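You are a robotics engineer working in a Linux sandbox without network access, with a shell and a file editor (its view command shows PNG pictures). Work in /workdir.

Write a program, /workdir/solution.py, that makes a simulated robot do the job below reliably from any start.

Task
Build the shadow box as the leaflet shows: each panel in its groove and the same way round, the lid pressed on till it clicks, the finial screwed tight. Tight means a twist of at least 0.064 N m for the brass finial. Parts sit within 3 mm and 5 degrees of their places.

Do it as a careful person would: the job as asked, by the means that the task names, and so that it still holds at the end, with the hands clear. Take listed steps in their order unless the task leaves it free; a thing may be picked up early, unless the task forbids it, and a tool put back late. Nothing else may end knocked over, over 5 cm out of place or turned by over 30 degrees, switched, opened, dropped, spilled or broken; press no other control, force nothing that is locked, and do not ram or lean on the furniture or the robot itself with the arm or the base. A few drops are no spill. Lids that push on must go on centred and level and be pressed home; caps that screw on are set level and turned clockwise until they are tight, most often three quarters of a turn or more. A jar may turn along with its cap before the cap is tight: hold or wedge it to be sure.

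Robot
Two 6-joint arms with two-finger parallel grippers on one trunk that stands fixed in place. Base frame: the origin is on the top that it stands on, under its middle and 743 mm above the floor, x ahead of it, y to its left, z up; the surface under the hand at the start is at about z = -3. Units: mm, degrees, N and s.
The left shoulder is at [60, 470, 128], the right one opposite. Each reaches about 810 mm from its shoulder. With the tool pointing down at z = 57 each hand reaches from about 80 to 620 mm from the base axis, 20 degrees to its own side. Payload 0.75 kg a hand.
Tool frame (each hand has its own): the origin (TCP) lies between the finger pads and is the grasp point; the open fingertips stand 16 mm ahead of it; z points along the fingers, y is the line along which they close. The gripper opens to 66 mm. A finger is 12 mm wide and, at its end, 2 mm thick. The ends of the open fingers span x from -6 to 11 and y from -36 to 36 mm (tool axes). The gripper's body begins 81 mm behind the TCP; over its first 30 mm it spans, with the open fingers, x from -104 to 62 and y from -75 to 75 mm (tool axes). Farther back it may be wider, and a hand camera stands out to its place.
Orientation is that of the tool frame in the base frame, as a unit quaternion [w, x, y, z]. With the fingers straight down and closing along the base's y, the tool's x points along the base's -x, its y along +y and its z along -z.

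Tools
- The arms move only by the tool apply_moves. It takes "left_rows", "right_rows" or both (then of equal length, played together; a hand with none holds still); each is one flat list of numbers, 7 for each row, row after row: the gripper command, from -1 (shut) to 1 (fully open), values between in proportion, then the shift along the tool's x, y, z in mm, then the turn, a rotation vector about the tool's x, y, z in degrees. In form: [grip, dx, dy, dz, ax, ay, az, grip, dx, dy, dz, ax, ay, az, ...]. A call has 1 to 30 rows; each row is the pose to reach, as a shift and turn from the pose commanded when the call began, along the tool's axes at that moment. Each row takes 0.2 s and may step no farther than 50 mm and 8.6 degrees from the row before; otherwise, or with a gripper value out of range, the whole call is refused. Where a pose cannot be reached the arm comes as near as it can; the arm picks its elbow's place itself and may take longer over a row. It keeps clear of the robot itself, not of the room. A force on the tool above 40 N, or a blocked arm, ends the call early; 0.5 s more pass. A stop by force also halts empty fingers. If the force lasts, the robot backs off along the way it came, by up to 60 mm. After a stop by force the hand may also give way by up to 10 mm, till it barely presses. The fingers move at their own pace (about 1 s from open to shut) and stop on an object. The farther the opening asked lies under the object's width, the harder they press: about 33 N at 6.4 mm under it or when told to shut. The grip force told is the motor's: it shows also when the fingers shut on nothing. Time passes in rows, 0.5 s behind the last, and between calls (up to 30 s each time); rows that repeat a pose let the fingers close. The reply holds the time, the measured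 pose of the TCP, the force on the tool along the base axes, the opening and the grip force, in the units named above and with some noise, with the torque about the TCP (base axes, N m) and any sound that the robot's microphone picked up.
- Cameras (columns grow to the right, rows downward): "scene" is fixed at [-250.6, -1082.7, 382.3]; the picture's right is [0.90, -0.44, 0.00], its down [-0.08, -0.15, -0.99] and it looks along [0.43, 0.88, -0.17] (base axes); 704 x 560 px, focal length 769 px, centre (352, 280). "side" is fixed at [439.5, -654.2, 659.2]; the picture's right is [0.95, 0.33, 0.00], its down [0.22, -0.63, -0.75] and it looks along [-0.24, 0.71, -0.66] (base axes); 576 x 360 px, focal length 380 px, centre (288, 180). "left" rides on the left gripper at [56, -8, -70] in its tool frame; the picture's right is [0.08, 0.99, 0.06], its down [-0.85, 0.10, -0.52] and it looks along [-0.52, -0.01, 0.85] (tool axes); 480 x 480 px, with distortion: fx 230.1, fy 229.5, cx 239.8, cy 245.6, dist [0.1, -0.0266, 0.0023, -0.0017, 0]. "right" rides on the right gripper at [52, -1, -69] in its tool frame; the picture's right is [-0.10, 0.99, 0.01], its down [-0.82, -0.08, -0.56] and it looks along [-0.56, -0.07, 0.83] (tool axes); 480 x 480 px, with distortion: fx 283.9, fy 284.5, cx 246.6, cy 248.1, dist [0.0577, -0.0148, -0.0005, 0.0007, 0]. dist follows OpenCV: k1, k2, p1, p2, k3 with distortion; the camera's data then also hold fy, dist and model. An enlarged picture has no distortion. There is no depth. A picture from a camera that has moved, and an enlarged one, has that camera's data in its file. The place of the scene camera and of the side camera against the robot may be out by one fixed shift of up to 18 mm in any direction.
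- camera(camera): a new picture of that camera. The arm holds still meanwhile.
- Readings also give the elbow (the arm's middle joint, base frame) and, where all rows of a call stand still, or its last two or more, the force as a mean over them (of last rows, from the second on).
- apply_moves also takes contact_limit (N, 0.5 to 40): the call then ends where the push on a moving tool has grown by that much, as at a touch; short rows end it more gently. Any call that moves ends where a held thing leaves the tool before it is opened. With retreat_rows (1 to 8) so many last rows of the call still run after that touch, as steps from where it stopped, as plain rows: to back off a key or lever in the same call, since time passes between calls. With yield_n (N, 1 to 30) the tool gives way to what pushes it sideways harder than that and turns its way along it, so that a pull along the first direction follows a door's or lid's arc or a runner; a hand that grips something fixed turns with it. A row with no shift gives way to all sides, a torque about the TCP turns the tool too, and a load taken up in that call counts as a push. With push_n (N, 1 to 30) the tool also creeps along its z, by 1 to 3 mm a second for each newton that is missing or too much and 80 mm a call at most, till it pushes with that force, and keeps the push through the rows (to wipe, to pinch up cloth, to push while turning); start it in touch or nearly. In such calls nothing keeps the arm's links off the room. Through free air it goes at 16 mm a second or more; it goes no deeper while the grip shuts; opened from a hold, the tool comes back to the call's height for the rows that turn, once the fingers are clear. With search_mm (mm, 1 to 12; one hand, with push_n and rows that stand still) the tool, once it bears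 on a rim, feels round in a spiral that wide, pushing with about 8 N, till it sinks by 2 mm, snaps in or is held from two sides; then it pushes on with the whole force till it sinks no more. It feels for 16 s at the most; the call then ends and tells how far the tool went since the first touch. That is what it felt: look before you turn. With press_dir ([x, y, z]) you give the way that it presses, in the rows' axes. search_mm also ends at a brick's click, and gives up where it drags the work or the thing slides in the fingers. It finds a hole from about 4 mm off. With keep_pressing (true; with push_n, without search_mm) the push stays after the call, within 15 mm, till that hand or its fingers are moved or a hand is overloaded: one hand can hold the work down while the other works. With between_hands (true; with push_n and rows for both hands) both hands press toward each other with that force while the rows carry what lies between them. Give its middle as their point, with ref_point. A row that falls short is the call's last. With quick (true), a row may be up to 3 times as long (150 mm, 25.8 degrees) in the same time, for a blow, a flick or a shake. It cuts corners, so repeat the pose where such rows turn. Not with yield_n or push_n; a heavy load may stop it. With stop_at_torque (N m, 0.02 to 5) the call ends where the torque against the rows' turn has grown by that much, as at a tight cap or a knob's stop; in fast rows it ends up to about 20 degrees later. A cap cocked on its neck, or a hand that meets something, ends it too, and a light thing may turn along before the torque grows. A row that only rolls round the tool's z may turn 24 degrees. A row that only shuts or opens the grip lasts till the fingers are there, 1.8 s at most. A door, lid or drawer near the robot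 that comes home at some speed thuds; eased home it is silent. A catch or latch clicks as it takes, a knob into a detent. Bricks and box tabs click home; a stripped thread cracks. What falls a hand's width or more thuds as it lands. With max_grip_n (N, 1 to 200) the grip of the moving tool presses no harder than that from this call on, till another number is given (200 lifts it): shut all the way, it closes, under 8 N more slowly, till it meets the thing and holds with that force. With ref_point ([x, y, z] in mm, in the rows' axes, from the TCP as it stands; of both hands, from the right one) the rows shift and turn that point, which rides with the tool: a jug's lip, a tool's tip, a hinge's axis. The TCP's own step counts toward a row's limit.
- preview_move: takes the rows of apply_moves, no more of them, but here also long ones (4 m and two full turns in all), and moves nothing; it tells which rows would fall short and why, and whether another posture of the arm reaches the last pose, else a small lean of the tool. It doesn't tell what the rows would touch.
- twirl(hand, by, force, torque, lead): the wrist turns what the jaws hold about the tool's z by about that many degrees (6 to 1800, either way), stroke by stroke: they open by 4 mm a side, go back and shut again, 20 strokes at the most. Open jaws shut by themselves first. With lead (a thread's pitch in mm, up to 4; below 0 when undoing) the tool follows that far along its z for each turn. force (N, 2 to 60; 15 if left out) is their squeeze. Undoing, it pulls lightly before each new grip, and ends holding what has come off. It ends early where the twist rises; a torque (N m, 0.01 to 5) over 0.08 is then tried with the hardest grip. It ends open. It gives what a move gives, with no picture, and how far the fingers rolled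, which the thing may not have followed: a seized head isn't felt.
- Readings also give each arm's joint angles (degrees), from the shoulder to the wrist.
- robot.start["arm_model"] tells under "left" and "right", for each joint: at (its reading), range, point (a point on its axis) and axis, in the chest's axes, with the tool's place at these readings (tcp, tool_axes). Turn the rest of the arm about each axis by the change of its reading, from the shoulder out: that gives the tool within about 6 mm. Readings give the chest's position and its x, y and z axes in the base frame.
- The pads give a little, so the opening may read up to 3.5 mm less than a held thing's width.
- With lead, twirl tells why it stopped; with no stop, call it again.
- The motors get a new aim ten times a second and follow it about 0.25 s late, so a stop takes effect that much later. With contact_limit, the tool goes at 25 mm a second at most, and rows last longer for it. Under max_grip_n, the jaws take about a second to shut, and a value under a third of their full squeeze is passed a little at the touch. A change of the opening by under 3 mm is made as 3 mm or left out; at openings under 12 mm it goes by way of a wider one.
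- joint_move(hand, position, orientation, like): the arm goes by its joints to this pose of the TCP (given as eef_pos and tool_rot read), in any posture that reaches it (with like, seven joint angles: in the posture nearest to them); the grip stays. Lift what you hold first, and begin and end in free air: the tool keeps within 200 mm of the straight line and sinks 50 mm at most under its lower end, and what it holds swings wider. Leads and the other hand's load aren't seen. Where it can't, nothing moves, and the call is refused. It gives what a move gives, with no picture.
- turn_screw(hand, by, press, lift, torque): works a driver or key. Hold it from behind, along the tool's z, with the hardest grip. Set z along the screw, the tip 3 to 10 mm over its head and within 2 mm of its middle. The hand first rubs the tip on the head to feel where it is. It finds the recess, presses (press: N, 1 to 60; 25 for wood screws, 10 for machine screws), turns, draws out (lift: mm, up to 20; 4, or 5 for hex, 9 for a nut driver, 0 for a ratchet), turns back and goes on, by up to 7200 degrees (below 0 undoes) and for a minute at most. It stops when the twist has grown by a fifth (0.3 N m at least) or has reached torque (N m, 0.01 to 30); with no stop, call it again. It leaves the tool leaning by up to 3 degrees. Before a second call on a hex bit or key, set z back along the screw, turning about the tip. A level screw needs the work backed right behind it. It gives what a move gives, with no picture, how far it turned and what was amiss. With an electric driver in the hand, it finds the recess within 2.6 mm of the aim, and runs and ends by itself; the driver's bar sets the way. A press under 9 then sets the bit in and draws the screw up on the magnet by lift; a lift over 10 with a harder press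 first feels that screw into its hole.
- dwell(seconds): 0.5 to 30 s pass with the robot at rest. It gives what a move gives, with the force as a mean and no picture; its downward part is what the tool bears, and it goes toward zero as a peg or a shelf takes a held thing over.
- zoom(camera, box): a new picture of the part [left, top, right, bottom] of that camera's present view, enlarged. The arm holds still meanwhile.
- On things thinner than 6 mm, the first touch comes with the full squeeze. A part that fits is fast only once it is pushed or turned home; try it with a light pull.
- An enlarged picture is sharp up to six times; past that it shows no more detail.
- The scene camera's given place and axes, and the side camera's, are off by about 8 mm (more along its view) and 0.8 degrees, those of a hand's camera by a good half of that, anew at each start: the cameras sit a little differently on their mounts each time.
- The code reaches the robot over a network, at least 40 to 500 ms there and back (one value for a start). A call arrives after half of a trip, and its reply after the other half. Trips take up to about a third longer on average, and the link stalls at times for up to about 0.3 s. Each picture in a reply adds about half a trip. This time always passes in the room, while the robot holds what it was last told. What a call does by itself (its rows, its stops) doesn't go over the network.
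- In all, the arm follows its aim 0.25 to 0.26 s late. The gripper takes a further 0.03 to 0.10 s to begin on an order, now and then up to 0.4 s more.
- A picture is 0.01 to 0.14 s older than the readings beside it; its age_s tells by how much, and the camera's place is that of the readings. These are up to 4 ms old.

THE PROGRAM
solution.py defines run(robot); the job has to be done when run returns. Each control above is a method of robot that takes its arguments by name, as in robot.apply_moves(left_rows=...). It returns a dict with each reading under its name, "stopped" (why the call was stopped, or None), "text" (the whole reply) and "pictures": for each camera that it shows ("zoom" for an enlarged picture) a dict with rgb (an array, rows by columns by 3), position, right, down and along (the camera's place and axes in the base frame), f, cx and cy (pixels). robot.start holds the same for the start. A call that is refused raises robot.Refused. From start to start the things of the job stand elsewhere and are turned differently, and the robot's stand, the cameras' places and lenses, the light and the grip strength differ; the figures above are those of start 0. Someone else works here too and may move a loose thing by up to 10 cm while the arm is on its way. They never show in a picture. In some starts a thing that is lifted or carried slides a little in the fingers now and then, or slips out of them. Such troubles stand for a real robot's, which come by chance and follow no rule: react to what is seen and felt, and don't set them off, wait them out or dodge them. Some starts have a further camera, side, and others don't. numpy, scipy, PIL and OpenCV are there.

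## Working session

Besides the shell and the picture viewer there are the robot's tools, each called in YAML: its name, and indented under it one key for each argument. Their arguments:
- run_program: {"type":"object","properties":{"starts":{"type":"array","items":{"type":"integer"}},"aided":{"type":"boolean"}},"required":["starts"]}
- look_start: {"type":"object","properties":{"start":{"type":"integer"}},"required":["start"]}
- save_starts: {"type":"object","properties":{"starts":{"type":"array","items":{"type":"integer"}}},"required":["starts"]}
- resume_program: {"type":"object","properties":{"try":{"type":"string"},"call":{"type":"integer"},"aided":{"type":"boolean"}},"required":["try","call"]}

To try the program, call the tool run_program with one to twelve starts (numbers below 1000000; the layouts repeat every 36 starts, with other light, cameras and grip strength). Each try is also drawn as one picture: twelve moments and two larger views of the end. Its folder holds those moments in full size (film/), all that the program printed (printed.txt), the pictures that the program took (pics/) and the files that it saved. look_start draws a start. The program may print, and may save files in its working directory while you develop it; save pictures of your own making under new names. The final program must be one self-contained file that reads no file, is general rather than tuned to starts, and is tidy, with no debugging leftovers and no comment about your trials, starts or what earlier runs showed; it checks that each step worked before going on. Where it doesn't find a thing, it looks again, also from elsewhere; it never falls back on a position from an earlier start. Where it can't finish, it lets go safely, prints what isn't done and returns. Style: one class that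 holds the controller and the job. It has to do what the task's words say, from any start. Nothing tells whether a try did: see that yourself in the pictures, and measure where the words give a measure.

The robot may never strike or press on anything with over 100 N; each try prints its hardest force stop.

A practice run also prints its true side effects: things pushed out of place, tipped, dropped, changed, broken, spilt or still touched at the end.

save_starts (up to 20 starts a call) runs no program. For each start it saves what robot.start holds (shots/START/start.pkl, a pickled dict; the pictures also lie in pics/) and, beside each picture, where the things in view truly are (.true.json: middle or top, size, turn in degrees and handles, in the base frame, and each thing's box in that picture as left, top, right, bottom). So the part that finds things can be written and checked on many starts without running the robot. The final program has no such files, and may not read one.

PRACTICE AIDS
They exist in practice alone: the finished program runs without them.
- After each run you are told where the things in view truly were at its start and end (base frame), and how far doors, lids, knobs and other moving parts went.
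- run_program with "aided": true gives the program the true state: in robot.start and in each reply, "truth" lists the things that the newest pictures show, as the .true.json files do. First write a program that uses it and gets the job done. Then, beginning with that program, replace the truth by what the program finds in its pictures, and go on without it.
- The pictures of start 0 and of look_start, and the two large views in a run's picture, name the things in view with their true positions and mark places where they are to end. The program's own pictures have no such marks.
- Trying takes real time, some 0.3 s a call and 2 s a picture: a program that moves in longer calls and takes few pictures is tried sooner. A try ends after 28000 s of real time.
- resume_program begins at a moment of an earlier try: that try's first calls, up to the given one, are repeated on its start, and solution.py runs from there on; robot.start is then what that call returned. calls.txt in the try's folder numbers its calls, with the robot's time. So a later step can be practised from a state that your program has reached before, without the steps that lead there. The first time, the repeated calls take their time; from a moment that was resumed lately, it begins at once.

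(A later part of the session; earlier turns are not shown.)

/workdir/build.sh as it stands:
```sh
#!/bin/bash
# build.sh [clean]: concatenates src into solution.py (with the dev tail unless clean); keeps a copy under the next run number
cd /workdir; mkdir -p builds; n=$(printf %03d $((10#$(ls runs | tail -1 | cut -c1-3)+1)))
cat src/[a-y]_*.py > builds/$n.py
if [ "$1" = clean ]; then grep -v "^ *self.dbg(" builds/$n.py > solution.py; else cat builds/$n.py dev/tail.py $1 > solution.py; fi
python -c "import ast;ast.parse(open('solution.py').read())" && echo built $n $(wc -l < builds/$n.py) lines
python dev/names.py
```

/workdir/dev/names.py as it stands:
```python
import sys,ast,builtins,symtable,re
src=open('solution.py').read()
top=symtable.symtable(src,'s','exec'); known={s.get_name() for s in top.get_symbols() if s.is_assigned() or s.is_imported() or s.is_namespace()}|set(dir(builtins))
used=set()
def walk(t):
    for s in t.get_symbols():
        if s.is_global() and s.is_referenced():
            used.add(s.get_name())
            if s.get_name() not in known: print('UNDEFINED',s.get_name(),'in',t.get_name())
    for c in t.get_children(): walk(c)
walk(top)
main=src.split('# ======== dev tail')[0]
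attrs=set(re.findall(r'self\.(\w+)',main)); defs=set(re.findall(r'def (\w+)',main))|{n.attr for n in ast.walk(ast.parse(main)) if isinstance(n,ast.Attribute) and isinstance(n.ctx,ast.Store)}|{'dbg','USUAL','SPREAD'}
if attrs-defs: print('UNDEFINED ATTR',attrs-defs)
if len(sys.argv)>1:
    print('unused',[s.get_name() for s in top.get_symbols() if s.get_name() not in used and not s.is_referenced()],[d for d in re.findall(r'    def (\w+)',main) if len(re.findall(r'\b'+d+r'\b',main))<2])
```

run_program:
  starts: [281,303,290]

```text
start 281: the program ran to its end; ended at 745 s after 321 calls; force stops 0; side effects: none; picture: runs/093_start281/film.png
truly, at the start (base frame, mm): grooved case middle [295.0, 73.0, 55.0], turned 159.0 degrees; sky panel middle [231.0, -285.0, 52.0], turned 57.0 degrees; hills panel middle [344.0, 252.0, 52.0], turned -105.0 degrees; village panel middle [264.0, 274.0, 52.0], turned 75.0 degrees; forest panel middle [188.0, -257.0, 52.0], turned -123.0 degrees; stag panel middle [304.0, 263.0, 52.0], turned -106.0 degrees; clear pane middle [145.0, -229.0, 52.0], turned -123.0 degrees; gabled lid middle [406.0, 234.0, 40.0], turned -105.0 degrees; brass finial middle [202.0, 299.0, 6.0], turned -162.0 degrees; shadow box leaflet middle [543.0, -92.0, 129.0], turned -106.0 degrees; panel board middle [349.0, 250.0, 5.0], turned 75.0 degrees; slotted board middle [210.0, -271.0, 5.0], turned 57.0 degrees
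truly, at the end (base frame, mm): grooved case middle [165.0, -13.0, 55.0], turned -179.0 degrees; sky panel middle [231.0, -285.0, 52.0], turned 57.0 degrees; hills panel middle [344.0, 252.0, 52.0], turned -105.0 degrees; village panel middle [264.0, 274.0, 52.0], turned 75.0 degrees; forest panel middle [188.0, -257.0, 52.0], turned -123.0 degrees; stag panel middle [304.0, 263.0, 52.0], turned -106.0 degrees; clear pane middle [145.0, -229.0, 52.0], turned -123.0 degrees; gabled lid middle [406.0, 234.0, 40.0], turned -105.0 degrees; brass finial middle [202.0, 299.0, 6.0], turned -162.0 degrees; slotted board middle [210.0, -271.0, 5.0], turned 57.0 degrees; panel board middle [349.0, 250.0, 5.0], turned 75.0 degrees; shadow box leaflet middle [543.0, -92.0, 129.0], turned -106.0 degrees
True

start 303: the program ran to its end; ended at 716 s after 316 calls; force stops 0; side effects: none; picture: runs/093_start303/film.png
truly, at the start (base frame, mm): grooved case middle [295.0, 66.0, 52.0], turned -35.0 degrees; sky panel middle [420.0, -193.0, 49.0], turned 81.0 degrees; hills panel middle [382.0, -187.0, 49.0], turned -99.0 degrees; village panel middle [242.0, 327.0, 49.0], turned -76.0 degrees; forest panel middle [345.0, -181.0, 49.0], turned -99.0 degrees; stag panel middle [333.0, 350.0, 49.0], turned -76.0 degrees; clear pane middle [287.0, 338.0, 49.0], turned 104.0 degrees; gabled lid middle [236.0, -231.0, 34.0], turned -112.0 degrees; brass finial middle [174.0, 347.0, 22.0], turned 25.0 degrees; panel board middle [340.0, -180.0, 5.0], turned -99.0 degrees; shadow box leaflet middle [561.0, 60.0, 130.0], turned -86.0 degrees; slotted board middle [265.0, 333.0, 5.0], turned -76.0 degrees
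truly, at the end (base frame, mm): grooved case middle [190.0, 0.0, 52.0], turned -165.0 degrees; sky panel middle [420.0, -193.0, 49.0], turned 81.0 degrees; hills panel middle [382.0, -187.0, 49.0], turned -99.0 degrees; village panel middle [242.0, 327.0, 49.0], turned -76.0 degrees; forest panel middle [345.0, -181.0, 49.0], turned -99.0 degrees; stag panel middle [333.0, 350.0, 49.0], turned -76.0 degrees; clear pane middle [287.0, 338.0, 49.0], turned 104.0 degrees; gabled lid middle [236.0, -231.0, 34.0], turned -112.0 degrees; brass finial middle [174.0, 347.0, 22.0], turned 25.0 degrees; slotted board middle [265.0, 333.0, 5.0], turned -76.0 degrees; panel board middle [340.0, -180.0, 5.0], turned -99.0 degrees; shadow box leaflet middle [561.0, 60.0, 130.0], turned -86.0 degrees
True

start 290: the program ran to its end; ended at 472 s after 183 calls; force stops 0; side effects: none; picture: runs/093_start290/film.png
truly, at the start (base frame, mm): grooved case middle [160.0, 20.0, 48.0], turned -82.0 degrees; sky panel middle [156.0, -214.0, 45.0], turned -94.0 degrees; hills panel middle [192.0, 299.0, 45.0], turned -68.0 degrees; village panel middle [231.0, -219.0, 45.0], turned 86.0 degrees; forest panel middle [149.0, 281.0, 45.0], turned -68.0 degrees; stag panel middle [105.0, 263.0, 45.0], turned 112.0 degrees; clear pane middle [194.0, -217.0, 45.0], turned -94.0 degrees; gabled lid middle [66.0, -216.0, 34.0], turned 6.0 degrees; brass finial middle [41.0, 306.0, 18.0], turned 68.0 degrees; four-hook tree half middle [290.0, -780.0, 94.0], turned -89.0 degrees; slotted board middle [127.0, 272.0, 2.0], turned -68.0 degrees; two-hook tree half middle [213.0, -761.0, 99.0], turned -89.0 degrees; shadow box leaflet middle [403.0, 128.0, 127.0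], turned -96.0 degrees; tree board middle [252.0, -765.0, 2.0], turned -89.0 degrees; panel board middle [152.0, -214.0, 2.0], turned -94.0 degrees
truly, at the end (base frame, mm): grooved case middle [168.0, -7.0, 48.0], turned 0.0 degrees; sky panel middle [156.0, -214.0, 45.0], turned -94.0 degrees; hills panel middle [192.0, 299.0, 45.0], turned -68.0 degrees; village panel middle [231.0, -219.0, 45.0], turned 86.0 degrees; forest panel middle [149.0, 281.0, 45.0], turned -68.0 degrees; stag panel middle [105.0, 263.0, 45.0], turned 112.0 degrees; clear pane middle [194.0, -217.0, 45.0], turned -94.0 degrees; gabled lid middle [66.0, -216.0, 34.0], turned 6.0 degrees; brass finial middle [41.0, 306.0, 18.0], turned 68.0 degrees; panel board middle [152.0, -214.0, 2.0], turned -94.0 degrees; shadow box leaflet middle [403.0, 128.0, 127.0], turned -96.0 degrees; slotted board middle [127.0, 272.0, 2.0], turned -68.0 degrees
True
```

```bash
cd /workdir; for s in 281 303 290; do grep -c " tip " runs/093_start$s/log.txt; done; cp -r src src_093; ./build.sh clean; cp solution.py builds/clean_094.py; awk 'length>120' solution.py | wc -l; grep -n "dbg\|truth\|open(\|pickle\|start [0-9]" solution.py; python -m pyflakes solution.py 2>&1 | head; wc -l solution.py; sed -n 1,60p solution.py
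```

```text
2
2
0
built 094 2276 lines
0
python3.13: No module named pyflakes
2251 solution.py
"""Builds the shadow box: six panels into their grooves, the lid pressed on, the finial screwed tight.

Every part is a union of convex solids whose edges are fitted to the hand cameras' pictures. All
sightings go into one least-squares estimate, which also yields the errors of the joint readings and
of the camera mounts. One hand carries a part while the other hand's camera watches it.

Lengths are in mm and poses are 4 x 4 matrices. Angles are in degrees, except in twists
(a shift and a rotation vector in radians, six numbers).
"""
import itertools
from functools import lru_cache, partial
from types import SimpleNamespace as Record

import cv2
import numpy as np
from numpy.linalg import inv, norm
from scipy import ndimage
from scipy.linalg import block_diag
from scipy.optimize import linear_sum_assignment
from scipy.spatial import ConvexHull
from scipy.spatial.transform import Rotation

# ---------------------------------------------------------------------------------------- poses


def shift(x=0.0, y=0.0, z=0.0):
    offset = np.stack(np.broadcast_arrays(x, y, z), -1)
    pose = np.tile(np.eye(4), offset.shape[:-1] + (1, 1))
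    pose[..., :3, 3] = offset
    return pose


def turn(i, j, degrees):
    pose = shift(np.zeros(np.shape(degrees)))
    pose[..., i, i] = pose[..., j, j] = np.cos(np.radians(degrees))
    pose[..., j, i] = np.sin(np.radians(degrees))
    pose[..., i, j] = -pose[..., j, i]
    return pose


rx, ry, rz = partial(turn, 1, 2), partial(turn, 2, 0), partial(turn, 0, 1)
DOWN = ry(180)
FLIPS = np.array([np.eye(4), rx(180), ry(180), rz(180)])
UP = np.array([0, 0, 1.0])


def apply(pose, points):
    """Points taken through a pose, or through each of a stack of poses."""
    offset = pose[:3, 3] if pose.ndim == 2 else pose[..., None, :3, 3]
    return np.asarray(points, float) @ np.swapaxes(pose[..., :3, :3], -1, -2) + offset


def twist(goal, pose):
    """The shift and the turn about its own origin that take pose to goal."""
    return np.r_[goal[:3, 3] - pose[:3, 3], Rotation.from_matrix(goal[:3, :3] @ pose[:3, :3].T).as_rotvec()]


def nudge(pose, step):
    moved = shift(*(pose[:3, 3] + step[:3]))
    moved[:3, :3] = cv2.Rodrigues(np.asarray(step[3:], float))[0] @ pose[:3, :3]
```

```bash
cd /workdir; cat src/h_top.py
```

```text
    # ------------------------------------------------------------------------------------ the lid

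    def take_lid(self):
        """Gets the lid into a hand by its gable. If it lies overturned, the other hand lifts it by its frame first."""
        lid, size = self.lid, self.scale
        tilt, flip = grid((0, -12, 12, -24, 24), (0, 180))
        holds = ry(tilt) @ rz(flip) @ DOWN @ shift(-2, 0, -8)
        gable = shift(z=27 * size), 12
        bars = [(shift(z=6 * size) @ rx(90 * side) @ shift(z=37 * size), 12) for side in both(1)]
        bars += [(shift(35 * side, 0, 9 * size) @ rx(180), 18) for side in both(1)]

        def plan(arm, part, width):
            tools = self.where(lid) @ part @ holds
            gaps = np.min([self.ease(arm, t, [lid]) for t in (tools, tools @ shift(z=-80), shift(z=60) @ tools)], 0)
            roll = solve_joints(arm.shoulder, tools)[:, 5]
            cost = self.varied(3 * np.maximum(12 - gaps, 0) + 1e3 * (gaps < -4) + np.abs(tilt) + np.abs(roll) / 60
                               - 4 * width + 10 * (arm is not self.nearest_arm(self.middle(lid))))
            return cost.min(), arm, part @ holds[cost.argmin()], width

        if not self.holder(lid):
            parts = [gable] if lean(self.where(lid)) < 75 else bars
            cost, arm, grasp, width = min([plan(arm, *part) for arm in self.arms for part in parts], key=lambda p: p[0])
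            self.dbg('lid hold', cost, arm.name, width)
            if cost > AWKWARD:
                raise RuntimeError('there is no hold on the lid')
            self.pick(arm, lid, grasp, width, 34, 60)
        if lean(lid.spot.pose @ DOWN) > 60:
            self.hand_over(lid, gable[0] @ holds, np.abs(tilt), gable[1])

    def fit_lid(self):
        """Sets the lid over the case's rim and presses harder and harder till it clicks."""
        case, lid = self.case, self.lid
        self.take_lid()
        arm = self.holder(lid)
        watcher = self.other(arm)
        seats = self.on(case, z=CASE_TOP) @ rz([0, 180])
        flip = rz(180 * np.abs(solve_joints(arm.shoulder, self.tool_for(lid, seats))[:, 5]).argmin())

        def over(height):
            return self.tool_for(lid, self.on(case, z=LID_SEAT + height) @ flip)

        self.travel(arm, over(27))
        self.renew(case, lid)
        for yaw in -35, 35:
            self.measure(self.watch(watcher, 115, yaw, 22, 250, 125), lid, case)
        self.hover(arm, over(11), 35, (0.6, 0.6, 1.5, 0.25))
        self.clicks = 0
        self.slide(arm, over(-1), pace=3)
        for force in 8, 16, 23, 29, 34:
            self.bear_down(arm, force)
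            self.dbg('pressed', self.lid_gap(), np.array(self.readings[arm.name + '_wrist_force']))
            if self.clicks:
                break
            if self.lid_gap() > 5:
                raise RuntimeError('the lid did not go over the rim')
        else:
            raise RuntimeError('the lid does not click')
        lid.seat = 0, 0, LID_SEAT

    def lid_gap(self):
        """How far the lid's highest corner is over its seat."""
        corners = apply(self.placing(self.lid), box(both(CASE_OUTER), both(CASE_DEPTH), [0]))
        return corners[:, 2].max() - self.on(self.case, z=LID_SEAT)[2, 3]

    def check_lid(self):
        """Lets go of the lid, and looks whether it is down all round."""
        arm = self.closest_hand(self.lid)
        if self.held(arm):
            self.relax(arm)
            self.let_go(arm, 30)
        self.renew(self.case, self.lid)
        self.measure(self.watch(self.other(arm), 100, 35 * arm.side, 22, 250, 125), self.lid, self.case)
        self.dbg('seat', self.lid_gap())
        if self.lid_gap() > 3:
            raise RuntimeError('the lid is not down all round')

    # ------------------------------------------------------------------------------------ the finial

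    def finial_holds(self):
        """The kinds of hold on the finial: by its barrel, by its ends, or by whatever the fingertips get of it."""
        pitch = lean(self.where(self.finial))
        lying = pitch > 15
        sides = (0, -10, 10, -20, 20) if lying else np.arange(0, 360, 30)
        barrel = 2 * FINIAL_RADIUS, 0, np.arange(30 * lying, 121, 6), (0, 180)
        ends = FINIAL_POINT + FINIAL_FOOT, (FINIAL_POINT - FINIAL_FOOT) / 2, 90, (90, 270)
        for (width, along, slants, rolls), play in itertools.product((barrel, ends), (13, 8)):
            slant, roll, sideways, back = grid(slants, rolls, sides, (0, 2.5))
            grasps = shift(z=along * self.scale) @ rz(sideways) @ ry(-slant) @ rz(roll) @ PINCH @ shift(z=-back)
            cost = np.maximum(slant, 50) + lying * np.abs(sideways) + 5 * along + 15 * back - 5 * play
            yield Record(grasps=grasps, cost=cost, slants=slant, width=width, opening=width + play)
        way, tilt, roll, out = grid(np.arange(0, 360, 15), (10, 24, 37), (0, 180), np.arange(0, 13, 3))
        grasps = (shift(z=3) @ ry(-pitch) @ rz(way) @ shift(out, 0, -4) @ ry(tilt) @ rz(roll) @ DOWN
                  @ shift(*-FINGERTIP))
        yield Record(grasps=grasps, cost=90 + 3 * out ** 2, slants=np.full(len(way), 90 * lying), width=(6, 31),
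                     opening=48)

    def stand_finial(self):
        """Stands the finial in a free place. The hand takes it leaning toward its point and then leans the other way.

        Where the hand has no room for that, the finial is only laid down where it has, by whatever hold there is.
        """
        finial = self.finial
        arm = self.nearest_arm(self.middle(finial))
        self.park(self.other(arm))
        pose = self.where(finial)
        self.suppose(finial, shift(*pose[:3, 3]) @ rz(heading(pose @ ry(-90))) @ ry((lean(pose) > 15) * lean(pose)),
                     1, 1)

        def cramped(tools):
            lacks = [weight * (need - self.ease(arm, poses, [finial])) for poses, need, weight in (
                (tools, 0, 3), (shift(z=5) @ tools, 5, 1), (tools @ shift(z=-25), 13, 1), (tools @ shift(z=-80), 18, 1),
                (shift(z=45) @ tools, 18, 0.5))]
            return 20 * np.maximum(lacks + [lean(tools @ DOWN) - 38], 0).sum(0)

        def plan(holds):
            self.grip(arm, holds.opening)
            tools = self.where(finial) @ holds.grasps
            tried = sum(norm((tools - tool) * [40, 40, 40, 1], axis=(1, 2)) < 15 for tool in self.tried)
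            cost = self.varied(holds.cost + cramped(tools) + lean(tools @ DOWN) / 10 + 100 * tried)
            self.dbg('plan', cost.min(), holds.opening, *[a[cost.argmin()] for a in (holds.slants, holds.cost, cramped(tools), lean(tools @ DOWN))])
            return cost.min(), holds.width, holds.opening, holds.slants[cost.argmin()], holds.grasps[cost.argmin()]

        _, width, opening, slant, grasp = min(map(plan, self.finial_holds()), key=lambda p: p[0])
        self.grip(arm, opening)
        self.tried.append(self.where(finial) @ grasp)
        if self.ease(arm, self.tried[-1][None], [finial]) < -3:
            raise RuntimeError('there is no hold on the finial')
        tilt = max(slant - 35, 0) if slant < 62 else 90
        height = self.scale * (FINIAL_FOOT * np.cos(np.radians(tilt)) + FINIAL_RADIUS * abs(np.sin(np.radians(tilt))))
        x, y, yaw = grid(np.arange(100, 451, 25), arm.side * np.arange(130, 481, 25), np.arange(0, 360, 30))
        places = shift(x, y, self.table + height) @ rz(yaw)
        tools = places @ ry(tilt) @ grasp
        cost = (cramped(tools) + cramped(places @ ry(36 * (tilt == 90)) @ PINCH)
                + np.maximum(70 - self.room(places[:, :3, 3], [finial]), 0)
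                + np.abs(norm(places[:, :2, 3] - arm.shoulder[:2], axis=1) - 320) / 10
                + np.abs(solve_joints(arm.shoulder, tools)[:, 3]) / 10)
        self.dbg('place', places[cost.argmin()][:3, 3], cost.min())
        self.pick(arm, finial, grasp, width, opening, 45)
        self.set_down(arm, places[cost.argmin()] @ ry(tilt))
        self.find(finial)

    def take_finial(self):
        """Lifts the finial from above by its barrel, once it stands with room for the hand."""
        finial, grasps = self.finial, rz(np.arange(0, 360, 20)) @ DOWN @ shift(z=-10)
        for _ in range(5):
            arm, upright = self.nearest_arm(self.middle(finial)), shift(*self.where(finial)[:3, 3])
            tools = upright @ grasps
            gaps = np.array([self.ease(arm, tools @ shift(z=-back), [finial]) for back in (0, 20, 80)])
            free = (gaps.min(0) > -8) & (self.ease(arm, tools, [finial], False) > 6)
            if lean(self.where(finial)) < 15 and free.any():
                break
            self.stand_finial()
        else:
            raise RuntimeError('the finial does not stand')
        self.suppose(finial, upright, 1, 0.1)
        cost = np.abs(solve_joints(arm.shoulder, tools)[:, 5]) / 60 + np.maximum(20 - gaps, 0).sum(0) + 1e3 * ~free
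        self.pick(arm, finial, grasps[self.varied(cost).argmin()], 2 * FINIAL_RADIUS, 34, 45)

    def over_stud(self, arm, height):
        """The upright tool at a height over the gable, rolled back as far as a stroke begins."""
        tool = shift(z=height) @ shift(*self.on(self.lid, z=GABLE_TOP)[:3, 3]) @ DOWN
        return tool @ rz(-STROKE - solve_joints(arm.shoulder, tool)[5])

    def fit_finial(self):
        """Sets the finial on the stud. While it only comes to rest on top of it, it is lifted and aimed anew."""
        lid, finial = self.lid, self.finial
        if not self.holder(finial):
            self.take_finial()
        arm = self.holder(finial)
        watcher = self.other(arm)

        def over(height):
            return self.over_stud(arm, height) @ shift(*-apply(finial.spot.pose, (0, 0, -FINIAL_FOOT * self.scale)))

        self.travel(arm, over(25))
        for _ in range(4):
            self.renew(finial, lid)
            for yaw in -35, 35:
                self.measure(self.watch(watcher, CASE_TOP + 45, yaw * arm.side, 20, 220, 70), lid, finial)
            self.hover(arm, over(10), 18, (0.5, 0.5, 1.5, 9))
            self.dbg('mark', self.finial_foot())
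            self.slide(arm, over(3), pace=2)
            self.bear_down(arm, 6)
            self.dbg('low', self.finial_foot())
            self.renew(finial, lid)
            self.measure(self.snap(watcher, self.on(lid, z=45)[:3, 3], 60), lid, finial)
            self.dbg('mark', self.finial_foot())
            if (np.abs(self.finial_foot()) < (3, 3, (STUD_TOP - GABLE_TOP) * self.scale)).all():
                finial.seat = 0, 0, LID_SEAT + GABLE_TOP + FINIAL_FOOT
                return
            self.relax(arm)
            self.withdraw(arm, 18 * UP)
        raise RuntimeError('the finial did not go onto the stud')

    def finial_foot(self):
        """Where the finial's foot is, from the foot of the stud."""
        return (inv(self.on(self.lid, z=GABLE_TOP)) @ self.on(self.finial, z=-FINIAL_FOOT))[:3, 3]

    def stroke(self, arm):
        """Turns the finial as far as the wrist goes, and tells whether it resisted before that.

        The hand presses the box onto the table meanwhile, so that it can't turn along.
        """
        while arm.aim[5] < STROKE - 10:
            self.bear_down(arm, 9)
            try:
                self.twists.append(self.roll(arm, min(107, STROKE - arm.aim[5]), stop_at_torque=1.5 * TIGHT))
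            except RuntimeError as stop:
                if 'torque' in str(stop):
                    return True
                raise
            self.dbg('rolled', self.twists[-1], np.array(self.readings[arm.name + '_wrist_force']), self.posture(arm).tool[:3, 3])
            if self.twists[-1] > np.median(self.twists) + TIGHT:
                return True
        return False

    def tighten(self, arm):
        """Turns on in small steps while the finial resists, and tells whether it is tight.

        It is if it stops hard, or if the fingers slide round it all the way, at times with well over the twist asked.
        """
        self.bear_down(arm, 9)
        extra = []
        while len(extra) < 4 or len(extra) < 15 and 0.6 * TIGHT < np.mean(extra[-3:]) < 2.8 * TIGHT:
            extra.append(self.roll(arm, 2.5) - np.median(self.twists))
        self.dbg('snug', np.array([0, 0] + extra) * 100, np.array(self.readings[arm.name + '_wrist_force']))
        return np.convolve(extra, [1 / 3] * 3).max() > (1.6 if len(extra) > 10 else 2.8) * TIGHT

    def regrip_finial(self, arm, beside):
        """Centres the open fingers on the stud and shuts them. With beside, they begin on either side of the gable."""
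        lid = self.lid
        roll = beside * ((heading(inv(self.where(lid)) @ self.over_stud(arm, 0)) - 18) % 180)
        self.roll(arm, roll - STROKE - arm.aim[5], 24)
        self.renew(lid)
        self.measure(self.snap(self.other(arm), self.on(lid, z=30)[:3, 3], 100), lid)
        self.hover(arm, self.over_stud(arm, 23) @ rz(roll) @ shift(-1), 10, (0.6, 0.8, 1.5, 9))
        if self.grip(arm, 0) < 13:
            raise RuntimeError('the finial is not between the fingers')

    def screw_finial(self):
        """Turns the finial stroke by stroke till it resists, then tightens it with a new grip, clear of the gable."""
        lid = self.lid
        arm, resisted = self.closest_hand(lid), False
        if not self.held(arm):
            self.grip(arm, 34)
            self.travel(arm, self.over_stud(arm, 70))
            self.renew(lid)
            for yaw in both(35 * arm.side):
                self.measure(self.watch(self.other(arm), CASE_TOP + 45, yaw, 20, 220, 100), lid)
        for _ in range(16):
            if not self.held(arm):
                self.regrip_finial(arm, resisted)
            tight = resisted and self.tighten(arm)
            resisted = tight or self.stroke(arm)
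            self.relax(arm)
            self.let_go(arm, 34, 55 if tight else 10)
            if tight:
                return self.check_finial()
        raise RuntimeError('the finial does not get tight')

    def check_finial(self):
        """Looks whether the finial is down on the gable."""
        lid, finial = self.lid, self.finial
        watcher = self.other(self.closest_hand(lid))
        self.renew(lid)
        self.suppose(finial, self.on(lid, z=GABLE_TOP + FINIAL_FOOT), 2, 2)
        self.measure(self.watch(watcher, CASE_TOP + 45, -35 * watcher.side, 20, 220, 70), lid, finial)
        self.dbg('seat', self.finial_foot())
        if self.finial_foot()[2] > 1 + self.attempt / 4:
            raise RuntimeError('the finial is not down on the gable')
```

run_program:
  starts: [312,313,314,315,316,317,318,319,320,321,322,323]

```text
start 312: the program ran to its end; ended at 1974 s after 845 calls; force stops 0; side effects: none; picture: runs/094_start312/film.png
truly, at the start (base frame, mm): grooved case middle [276.0, -17.0, 52.0], turned -87.0 degrees; sky panel middle [326.0, -300.0, 49.0], turned 80.0 degrees; hills panel middle [399.0, 212.0, 49.0], turned -102.0 degrees; village panel middle [289.0, -294.0, 49.0], turned 81.0 degrees; forest panel middle [445.0, 203.0, 49.0], turned 78.0 degrees; stag panel middle [352.0, 222.0, 49.0], turned -102.0 degrees; clear pane middle [251.0, -287.0, 49.0], turned -100.0 degrees; gabled lid middle [152.0, -272.0, 38.0], turned -131.0 degrees; brass finial middle [242.0, 340.0, 7.0], turned -10.0 degrees; shadow box leaflet middle [525.0, -96.0, 130.0], turned -104.0 degrees; slotted board middle [375.0, 217.0, 5.0], turned -102.0 degrees; panel board middle [246.0, -287.0, 5.0], turned -100.0 degrees
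truly, at the end (base frame, mm): grooved case middle [179.0, -9.0, 52.0], turned 2.0 degrees; sky panel middle [178.0, 17.0, 58.0], turned 2.0 degrees; hills panel middle [179.0, 7.0, 58.0], turned 2.0 degrees; village panel middle [179.0, -4.0, 58.0], turned 1.0 degrees; forest panel middle [179.0, -14.0, 58.0], turned 2.0 degrees; stag panel middle [179.0, -24.0, 58.0], turned 2.0 degrees; clear pane middle [180.0, -35.0, 58.0], turned -178.0 degrees; gabled lid middle [179.0, -9.0, 125.0], turned -178.0 degrees; brass finial middle [179.0, -9.0, 157.0], turned -132.0 degrees; panel board middle [244.0, -288.0, 5.0], turned -100.0 degrees; slotted board middle [373.0, 218.0, 5.0], turned -102.0 degrees; shadow box leaflet middle [525.0, -96.0, 130.0], turned -104.0 degrees
fit the hills panel: stopped in row 19 (left hand): the held thing left the tool; the commanded pose is now the measured one
fit the forest panel: stopped in row 20 (left hand): the held thing left the tool; the commanded pose is now the measured one
The shadow box is built.

start 313: the program ran to its end; ended at 1537 s after 732 calls; force stops 0; side effects: none; picture: runs/094_start313/film.png
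truly, at the start (base frame, mm): grooved case middle [278.0, 66.0, 56.0], turned 37.0 degrees; sky panel middle [383.0, -227.0, 53.0], turned 67.0 degrees; hills panel middle [306.0, -194.0, 53.0], turned 67.0 degrees; village panel middle [421.0, 304.0, 53.0], turned 90.0 degrees; forest panel middle [345.0, -211.0, 53.0], turned 67.0 degrees; stag panel middle [317.0, 303.0, 53.0], turned 91.0 degrees; clear pane middle [369.0, 303.0, 53.0], turned 91.0 degrees; gabled lid middle [175.0, -235.0, 37.0], turned 43.0 degrees; brass finial middle [171.0, 351.0, 7.0], turned 60.0 degrees; panel board middle [302.0, -192.0, 5.0], turned -113.0 degrees; slotted board middle [343.0, 303.0, 5.0], turned -90.0 degrees; shadow box leaflet middle [558.0, 15.0, 129.0], turned -92.0 degrees
truly, at the end (base frame, mm): grooved case middle [178.0, 3.0, 56.0], turned -180.0 degrees; sky panel middle [178.0, -26.0, 63.0], turned -180.0 degrees; hills panel middle [179.0, -14.0, 63.0], turned -180.0 degrees; village panel middle [178.0, -3.0, 63.0], turned -180.0 degrees; forest panel middle [178.0, 9.0, 63.0], turned -180.0 degrees; stag panel middle [178.0, 20.0, 63.0], turned -180.0 degrees; clear pane middle [178.0, 32.0, 63.0], turned -180.0 degrees; gabled lid middle [178.0, 3.0, 136.0], turned 0.0 degrees; brass finial middle [178.0, 3.0, 172.0], turned 114.0 degrees; slotted board middle [342.0, 303.0, 5.0], turned -89.0 degrees; panel board middle [300.0, -193.0, 5.0], turned -113.0 degrees
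The shadow box is built.

start 314: the program ran to its end; ended at 1660 s after 813 calls; force stops 0; side effects: none; picture: runs/094_start314/film.png
truly, at the start (base frame, mm): grooved case middle [198.0, -26.0, 51.0], turned 165.0 degrees; sky panel middle [130.0, 216.0, 48.0], turned -77.0 degrees; hills panel middle [203.0, 233.0, 48.0], turned -77.0 degrees; village panel middle [151.0, -219.0, 48.0], turned -106.0 degrees; forest panel middle [240.0, -245.0, 48.0], turned -106.0 degrees; stag panel middle [166.0, 224.0, 48.0], turned -77.0 degrees; clear pane middle [196.0, -232.0, 48.0], turned -106.0 degrees; gabled lid middle [263.0, 240.0, 38.0], turned -82.0 degrees; brass finial middle [61.0, 272.0, 8.0], turned 41.0 degrees; shadow box leaflet middle [459.0, 62.0, 131.0], turned -78.0 degrees; panel board middle [207.0, 234.0, 6.0], turned 103.0 degrees; slotted board middle [218.0, -239.0, 6.0], turned 74.0 degrees
truly, at the end (base frame, mm): grooved case middle [197.0, 2.0, 51.0], turned 1.0 degrees; sky panel middle [197.0, 28.0, 57.0], turned 1.0 degrees; hills panel middle [196.0, 17.0, 57.0], turned 1.0 degrees; village panel middle [197.0, 7.0, 57.0], turned 1.0 degrees; forest panel middle [197.0, -3.0, 57.0], turned 1.0 degrees; stag panel middle [198.0, -13.0, 57.0], turned 1.0 degrees; clear pane middle [198.0, -24.0, 57.0], turned -179.0 degrees; gabled lid middle [197.0, 2.0, 123.0], turned 1.0 degrees; brass finial middle [197.0, 2.0, 154.0], turned -42.0 degrees; slotted board middle [216.0, -242.0, 6.0], turned 74.0 degrees; panel board middle [206.0, 237.0, 6.0], turned 102.0 degrees; shadow box leaflet middle [459.0, 62.0, 131.0], turned -78.0 degrees
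set the finial on: stopped in row 12 (left hand): the held thing left the tool; the commanded pose is now the measured one
set the finial on: stopped in row 17 (left hand): the held thing left the tool; the commanded pose is now the measured one
The shadow box is built.

start 315: the program ran to its end; ended at 1406 s after 677 calls; force stops 0; side effects: none; picture: runs/094_start315/film.png
truly, at the start (base frame, mm): grooved case middle [242.0, 0.0, 49.0], turned -90.0 degrees; sky panel middle [292.0, 249.0, 46.0], turned 101.0 degrees; hills panel middle [213.0, 233.0, 46.0], turned 101.0 degrees; village panel middle [311.0, -249.0, 46.0], turned 85.0 degrees; forest panel middle [252.0, 241.0, 46.0], turned 101.0 degrees; stag panel middle [211.0, -241.0, 46.0], turned 85.0 degrees; clear pane middle [261.0, -245.0, 46.0], turned 85.0 degrees; gabled lid middle [119.0, -216.0, 32.0], turned -58.0 degrees; brass finial middle [167.0, 348.0, 2.0], turned 45.0 degrees; shadow box leaflet middle [480.0, -84.0, 124.0], turned -92.0 degrees; slotted board middle [236.0, -243.0, 0.0], turned -95.0 degrees; panel board middle [208.0, 232.0, 0.0], turned -79.0 degrees
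truly, at the end (base frame, mm): grooved case middle [200.0, 6.0, 49.0], turned 1.0 degrees; sky panel middle [200.0, 34.0, 55.0], turned 1.0 degrees; hills panel middle [200.0, 23.0, 55.0], turned 1.0 degrees; village panel middle [199.0, 12.0, 55.0], turned 1.0 degrees; forest panel middle [200.0, 1.0, 55.0], turned 1.0 degrees; stag panel middle [200.0, -10.0, 55.0], turned 1.0 degrees; clear pane middle [200.0, -21.0, 55.0], turned -179.0 degrees; gabled lid middle [200.0, 6.0, 125.0], turned -179.0 degrees; brass finial middle [200.0, 6.0, 159.0], turned 27.0 degrees; slotted board middle [236.0, -244.0, 0.0], turned -95.0 degrees; panel board middle [207.0, 234.0, 0.0], turned -78.0 degrees; shadow box leaflet middle [480.0, -84.0, 124.0], turned -92.0 degrees
The shadow box is built.

start 316: the program ran to its end; ended at 1465 s after 709 calls; force stops 0; side effects: none; picture: runs/094_start316/film.png
truly, at the start (base frame, mm): grooved case middle [210.0, 29.0, 49.0], turned 179.0 degrees; sky panel middle [335.0, 319.0, 46.0], turned 97.0 degrees; hills panel middle [255.0, 309.0, 46.0], turned 97.0 degrees; village panel middle [244.0, -241.0, 46.0], turned 88.0 degrees; forest panel middle [295.0, 314.0, 46.0], turned 97.0 degrees; stag panel middle [143.0, -237.0, 46.0], turned 88.0 degrees; clear pane middle [193.0, -239.0, 46.0], turned 88.0 degrees; gabled lid middle [175.0, 296.0, 35.0], turned -81.0 degrees; brass finial middle [90.0, 316.0, 2.0], turned 30.0 degrees; panel board middle [250.0, 308.0, 0.0], turned -83.0 degrees; tree board middle [260.0, -753.0, -1.0], turned -92.0 degrees; slotted board middle [168.0, -238.0, 0.0], turned -92.0 degrees; shadow box leaflet middle [446.0, -101.0, 124.0], turned -99.0 degrees
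truly, at the end (base frame, mm): grooved case middle [198.0, 6.0, 49.0], turned 0.0 degrees; sky panel middle [197.0, 34.0, 56.0], turned 0.0 degrees; hills panel middle [198.0, 23.0, 56.0], turned 1.0 degrees; village panel middle [197.0, 12.0, 56.0], turned 0.0 degrees; forest panel middle [198.0, 0.0, 56.0], turned 0.0 degrees; stag panel middle [198.0, -10.0, 56.0], turned 0.0 degrees; clear pane middle [197.0, -21.0, 56.0], turned 0.0 degrees; gabled lid middle [198.0, 6.0, 127.0], turned 0.0 degrees; brass finial middle [198.0, 6.0, 161.0], turned -118.0 degrees; panel board middle [247.0, 309.0, 0.0], turned -82.0 degrees; slotted board middle [167.0, -239.0, 0.0], turned -92.0 degrees; shadow box leaflet middle [446.0, -101.0, 124.0], turned -99.0 degrees
The shadow box is built.

start 317: the program ran to its end; ended at 2347 s after 1069 calls; force stops 0; side effects: none; picture: runs/094_start317/film.png
truly, at the start (base frame, mm): grooved case middle [295.0, 73.0, 55.0], turned 159.0 degrees; sky panel middle [231.0, -285.0, 52.0], turned 57.0 degrees; hills panel middle [344.0, 252.0, 52.0], turned -105.0 degrees; village panel middle [264.0, 274.0, 52.0], turned 75.0 degrees; forest panel middle [188.0, -257.0, 52.0], turned -123.0 degrees; stag panel middle [304.0, 263.0, 52.0], turned -106.0 degrees; clear pane middle [145.0, -229.0, 52.0], turned -123.0 degrees; gabled lid middle [406.0, 234.0, 40.0], turned -105.0 degrees; brass finial middle [202.0, 299.0, 6.0], turned -162.0 degrees; shadow box leaflet middle [543.0, -92.0, 129.0], turned -106.0 degrees; panel board middle [349.0, 250.0, 5.0], turned 75.0 degrees; slotted board middle [210.0, -271.0, 5.0], turned 57.0 degrees
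truly, at the end (base frame, mm): grooved case middle [166.0, -6.0, 55.0], turned -178.0 degrees; sky panel middle [167.0, -34.0, 62.0], turned -178.0 degrees; hills panel middle [166.0, -23.0, 62.0], turned -178.0 degrees; village panel middle [166.0, -11.0, 62.0], turned -178.0 degrees; forest panel middle [165.0, 0.0, 62.0], turned -178.0 degrees; stag panel middle [166.0, 12.0, 62.0], turned -178.0 degrees; clear pane middle [166.0, 23.0, 62.0], turned 2.0 degrees; gabled lid middle [166.0, -6.0, 135.0], turned 1.0 degrees; brass finial middle [166.0, -6.0, 169.0], turned -35.0 degrees; slotted board middle [208.0, -274.0, 5.0], turned 58.0 degrees; panel board middle [348.0, 251.0, 5.0], turned 74.0 degrees; shadow box leaflet middle [543.0, -92.0, 129.0], turned -106.0 degrees
fit the clear pane: stopped in row 8 (right hand): the held thing left the tool; the commanded pose is now the measured one
fit the clear pane: stopped in row 9 (right hand): the held thing left the tool; the commanded pose is now the measured one
press the lid on: the lid did not go over the rim
The shadow box is built.

start 318: the program ran to its end; ended at 1546 s after 784 calls; force stops 0; side effects: none; picture: runs/094_start318/film.png
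truly, at the start (base frame, mm): grooved case middle [269.0, 58.0, 52.0], turned 158.0 degrees; sky panel middle [289.0, -293.0, 49.0], turned 80.0 degrees; hills panel middle [215.0, -280.0, 49.0], turned 80.0 degrees; village panel middle [382.0, 231.0, 49.0], turned 81.0 degrees; forest panel middle [252.0, -287.0, 49.0], turned 80.0 degrees; stag panel middle [290.0, 245.0, 49.0], turned 81.0 degrees; clear pane middle [336.0, 238.0, 49.0], turned 81.0 degrees; gabled lid middle [158.0, -269.0, 38.0], turned 80.0 degrees; brass finial middle [169.0, 327.0, 8.0], turned 137.0 degrees; shadow box leaflet middle [499.0, -75.0, 131.0], turned -102.0 degrees; slotted board middle [313.0, 242.0, 6.0], turned -99.0 degrees; panel board middle [211.0, -279.0, 6.0], turned -100.0 degrees
truly, at the end (base frame, mm): grooved case middle [196.0, 1.0, 52.0], turned 179.0 degrees; sky panel middle [196.0, -25.0, 58.0], turned 179.0 degrees; hills panel middle [196.0, -14.0, 58.0], turned 179.0 degrees; village panel middle [196.0, -4.0, 58.0], turned 179.0 degrees; forest panel middle [197.0, 7.0, 58.0], turned 179.0 degrees; stag panel middle [197.0, 17.0, 58.0], turned 179.0 degrees; clear pane middle [197.0, 27.0, 58.0], turned -1.0 degrees; gabled lid middle [196.0, 1.0, 123.0], turned -1.0 degrees; brass finial middle [196.0, 1.0, 155.0], turned -138.0 degrees; panel board middle [209.0, -280.0, 6.0], turned -101.0 degrees; slotted board middle [307.0, 245.0, 6.0], turned -98.0 degrees; shadow box leaflet middle [499.0, -75.0, 131.0], turned -102.0 degrees
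The shadow box is built.

start 319: the program ran to its end; ended at 1712 s after 735 calls; force stops 0; side effects: none; picture: runs/094_start319/film.png
truly, at the start (base frame, mm): grooved case middle [289.0, 42.0, 53.0], turned -89.0 degrees; sky panel middle [396.0, -225.0, 50.0], turned 97.0 degrees; hills panel middle [316.0, -235.0, 50.0], turned 97.0 degrees; village panel middle [252.0, 256.0, 50.0], turned 106.0 degrees; forest panel middle [356.0, -230.0, 50.0], turned 97.0 degrees; stag panel middle [350.0, 285.0, 50.0], turned 106.0 degrees; clear pane middle [301.0, 270.0, 50.0], turned 106.0 degrees; gabled lid middle [205.0, -291.0, 35.0], turned -100.0 degrees; brass finial middle [90.0, 249.0, 4.0], turned 128.0 degrees; panel board middle [311.0, -236.0, 3.0], turned -83.0 degrees; shadow box leaflet middle [547.0, -2.0, 127.0], turned -82.0 degrees; slotted board middle [277.0, 263.0, 3.0], turned -74.0 degrees
truly, at the end (base frame, mm): grooved case middle [198.0, 3.0, 53.0], turned -178.0 degrees; sky panel middle [200.0, -26.0, 59.0], turned -178.0 degrees; hills panel middle [198.0, -14.0, 59.0], turned -178.0 degrees; village panel middle [199.0, -3.0, 59.0], turned -178.0 degrees; forest panel middle [198.0, 8.0, 59.0], turned -178.0 degrees; stag panel middle [198.0, 19.0, 59.0], turned -178.0 degrees; clear pane middle [198.0, 30.0, 59.0], turned 2.0 degrees; gabled lid middle [198.0, 3.0, 131.0], turned -178.0 degrees; brass finial middle [198.0, 3.0, 165.0], turned 24.0 degrees; slotted board middle [274.0, 265.0, 3.0], turned -74.0 degrees; panel board middle [310.0, -237.0, 3.0], turned -83.0 degrees
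The shadow box is built.

start 320: the program ran to its end; ended at 2400 s after 1100 calls; force stops 0; side effects: none; picture: runs/094_start320/film.png
truly, at the start (base frame, mm): grooved case middle [347.0, 71.0, 50.0], turned 35.0 degrees; sky panel middle [352.0, 345.0, 46.0], turned -79.0 degrees; hills panel middle [303.0, 336.0, 47.0], turned 100.0 degrees; village panel middle [438.0, -180.0, 46.0], turned 93.0 degrees; forest panel middle [398.0, -182.0, 46.0], turned 93.0 degrees; stag panel middle [401.0, 354.0, 47.0], turned 100.0 degrees; clear pane middle [478.0, -178.0, 46.0], turned -87.0 degrees; gabled lid middle [272.0, -240.0, 27.0], turned -71.0 degrees; brass finial middle [170.0, 324.0, 3.0], turned -159.0 degrees; panel board middle [393.0, -182.0, 1.0], turned -87.0 degrees; slotted board middle [327.0, 340.0, 1.0], turned -80.0 degrees; shadow box leaflet middle [610.0, -2.0, 125.0], turned -87.0 degrees
truly, at the end (base frame, mm): grooved case middle [189.0, 18.0, 50.0], turned 0.0 degrees; sky panel middle [189.0, 46.0, 56.0], turned 0.0 degrees; hills panel middle [189.0, 34.0, 56.0], turned 0.0 degrees; village panel middle [188.0, 23.0, 56.0], turned 0.0 degrees; forest panel middle [189.0, 13.0, 56.0], turned 0.0 degrees; stag panel middle [189.0, 1.0, 56.0], turned 0.0 degrees; clear pane middle [189.0, -10.0, 56.0], turned 0.0 degrees; gabled lid middle [189.0, 18.0, 126.0], turned -180.0 degrees; brass finial middle [189.0, 18.0, 160.0], turned 97.0 degrees; slotted board middle [324.0, 341.0, 1.0], turned -79.0 degrees; panel board middle [392.0, -182.0, 1.0], turned -87.0 degrees
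find the parts: the village panel does not show in a slot
fit the sky panel: stopped in row 15 (left hand): the held thing left the tool; the commanded pose is now the measured one
fit the forest panel: stopped in row 18 (right hand): the held thing left the tool; the commanded pose is now the measured one
fit the forest panel: no hand gets a good hold on the forest panel
The shadow box is built.

start 321: the program ran to its end; ended at 2123 s after 1088 calls; force stops 0; side effects: none; picture: runs/094_start321/film.png
truly, at the start (base frame, mm): grooved case middle [257.0, 3.0, 47.0], turned -82.0 degrees; sky panel middle [359.0, 247.0, 44.0], turned -102.0 degrees; hills panel middle [173.0, -233.0, 44.0], turned 68.0 degrees; village panel middle [405.0, 236.0, 44.0], turned 78.0 degrees; forest panel middle [313.0, 257.0, 44.0], turned -102.0 degrees; stag panel middle [208.0, -246.0, 44.0], turned -111.0 degrees; clear pane middle [243.0, -260.0, 44.0], turned -111.0 degrees; gabled lid middle [41.0, -275.0, 28.0], turned -107.0 degrees; brass finial middle [175.0, 332.0, 3.0], turned -35.0 degrees; shadow box leaflet middle [489.0, -27.0, 126.0], turned -103.0 degrees; slotted board middle [336.0, 252.0, 1.0], turned -102.0 degrees; panel board middle [169.0, -231.0, 1.0], turned -112.0 degrees
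truly, at the end (base frame, mm): grooved case middle [200.0, 1.0, 47.0], turned 3.0 degrees; sky panel middle [199.0, 27.0, 53.0], turned 3.0 degrees; hills panel middle [199.0, 17.0, 53.0], turned 3.0 degrees; village panel middle [200.0, 6.0, 53.0], turned 3.0 degrees; forest panel middle [201.0, -4.0, 53.0], turned 3.0 degrees; stag panel middle [201.0, -14.0, 53.0], turned 3.0 degrees; clear pane middle [201.0, -24.0, 53.0], turned 3.0 degrees; gabled lid middle [200.0, 1.0, 120.0], turned -177.0 degrees; brass finial middle [200.0, 1.0, 151.0], turned 140.0 degrees; slotted board middle [334.0, 253.0, 1.0], turned -102.0 degrees; panel board middle [168.0, -231.0, 1.0], turned -112.0 degrees; shadow box leaflet middle [489.0, -27.0, 126.0], turned -103.0 degrees
find the case: the case was not seen well enough
set the finial on: stopped in row 5 (left hand): the held thing left the tool; the commanded pose is now the measured one
set the finial on: the finial is no longer where it was
set the finial on: the finial is no longer where it was
set the finial on: the finial is no longer where it was
set the finial on: the finial is no longer where it was
set the finial on: stopped in row 5 (left hand): the held thing left the tool; the commanded pose is now the measured one
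The shadow box is built.

start 322: the program ran to its end; ended at 2133 s after 963 calls; force stops 0; side effects: none; picture: runs/094_start322/film.png
truly, at the start (base frame, mm): grooved case middle [246.0, 11.0, 57.0], turned 126.0 degrees; sky panel middle [274.0, -297.0, 53.0], turned 69.0 degrees; hills panel middle [250.0, 248.0, 53.0], turned 77.0 degrees; village panel middle [347.0, 226.0, 53.0], turned 78.0 degrees; forest panel middle [237.0, -283.0, 53.0], turned 69.0 degrees; stag panel middle [200.0, -269.0, 53.0], turned 69.0 degrees; clear pane middle [298.0, 237.0, 53.0], turned 78.0 degrees; gabled lid middle [87.0, -197.0, 39.0], turned 122.0 degrees; brass finial middle [208.0, 322.0, 25.0], turned -111.0 degrees; slotted board middle [274.0, 242.0, 8.0], turned -102.0 degrees; panel board middle [196.0, -267.0, 8.0], turned -111.0 degrees; four-hook tree half middle [204.0, -817.0, 97.0], turned -101.0 degrees; two-hook tree half middle [83.0, -754.0, 107.0], turned -111.0 degrees; shadow box leaflet middle [472.0, -47.0, 133.0], turned -100.0 degrees
truly, at the end (base frame, mm): grooved case middle [190.0, 3.0, 57.0], turned -179.0 degrees; sky panel middle [191.0, -25.0, 63.0], turned -179.0 degrees; hills panel middle [190.0, -13.0, 63.0], turned -179.0 degrees; village panel middle [190.0, -2.0, 63.0], turned -180.0 degrees; forest panel middle [191.0, 8.0, 63.0], turned -179.0 degrees; stag panel middle [190.0, 20.0, 63.0], turned -179.0 degrees; clear pane middle [190.0, 30.0, 63.0], turned 0.0 degrees; gabled lid middle [190.0, 3.0, 133.0], turned 0.0 degrees; brass finial middle [190.0, 3.0, 166.0], turned 93.0 degrees; slotted board middle [272.0, 243.0, 8.0], turned -102.0 degrees; panel board middle [194.0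, -269.0, 8.0], turned -111.0 degrees; shadow box leaflet middle [472.0, -47.0, 133.0], turned -100.0 degrees
find the case: the case was not seen well enough
fit the forest panel: stopped in row 6 (right hand): the held thing left the tool; the commanded pose is now the measured one
fit the forest panel: stopped in row 4 (right hand): the held thing left the tool; the commanded pose is now the measured one
fit the forest panel: the forest panel does not show in the fingers
The shadow box is built.

start 323: the program ran to its end; ended at 2115 s after 1060 calls; force stops 0; side effects: none; picture: runs/094_start323/film.png
truly, at the start (base frame, mm): grooved case middle [211.0, 83.0, 52.0], turned 165.0 degrees; sky panel middle [192.0, -277.0, 49.0], turned 68.0 degrees; hills panel middle [122.0, -248.0, 49.0], turned 68.0 degrees; village panel middle [235.0, 235.0, 49.0], turned 75.0 degrees; forest panel middle [157.0, -263.0, 49.0], turned 68.0 degrees; stag panel middle [327.0, 211.0, 49.0], turned 75.0 degrees; clear pane middle [281.0, 223.0, 49.0], turned 75.0 degrees; gabled lid middle [52.0, -207.0, 38.0], turned -105.0 degrees; brass finial middle [131.0, 299.0, 8.0], turned -156.0 degrees; shadow box leaflet middle [444.0, -74.0, 131.0], turned -104.0 degrees; slotted board middle [258.0, 229.0, 6.0], turned -105.0 degrees; panel board middle [117.0, -247.0, 6.0], turned -112.0 degrees
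truly, at the end (base frame, mm): grooved case middle [205.0, -2.0, 52.0], turned 180.0 degrees; sky panel middle [205.0, -28.0, 58.0], turned 180.0 degrees; hills panel middle [204.0, -17.0, 58.0], turned 180.0 degrees; village panel middle [205.0, -7.0, 58.0], turned 180.0 degrees; forest panel middle [205.0, 4.0, 58.0], turned 180.0 degrees; stag panel middle [204.0, 14.0, 58.0], turned 180.0 degrees; clear pane middle [314.0, -35.0, 55.0], turned 172.0 degrees; gabled lid middle [52.0, -208.0, 38.0], turned -105.0 degrees; brass finial middle [131.0, 299.0, 8.0], turned -156.0 degrees; slotted board middle [255.0, 232.0, 6.0], turned -105.0 degrees; panel board middle [117.0, -248.0, 6.0], turned -112.0 degrees; shadow box leaflet middle [444.0, -74.0, 131.0], turned -104.0 degrees
fit the clear pane: stopped in row 9 (left hand): the held thing left the tool; the commanded pose is now the measured one
fit the clear pane: the clear pane is not between the fingers
fit the clear pane: the clear pane is no longer where it was
fit the clear pane: the clear pane did not enter its groove
fit the clear pane: the clear pane did not enter its groove
fit the clear pane: the clear pane did not enter its groove
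fit the clear pane: the clear pane did not enter its groove
fit the clear pane: stopped in row 4 (right hand): the held thing left the tool; the commanded pose is now the measured one
fit the clear pane: the clear pane is not between the fingers
fit the clear pane: the clear pane is no longer where it was
Not done: fit the clear pane, press the lid on, check the lid, set the finial on, screw the finial tight
```

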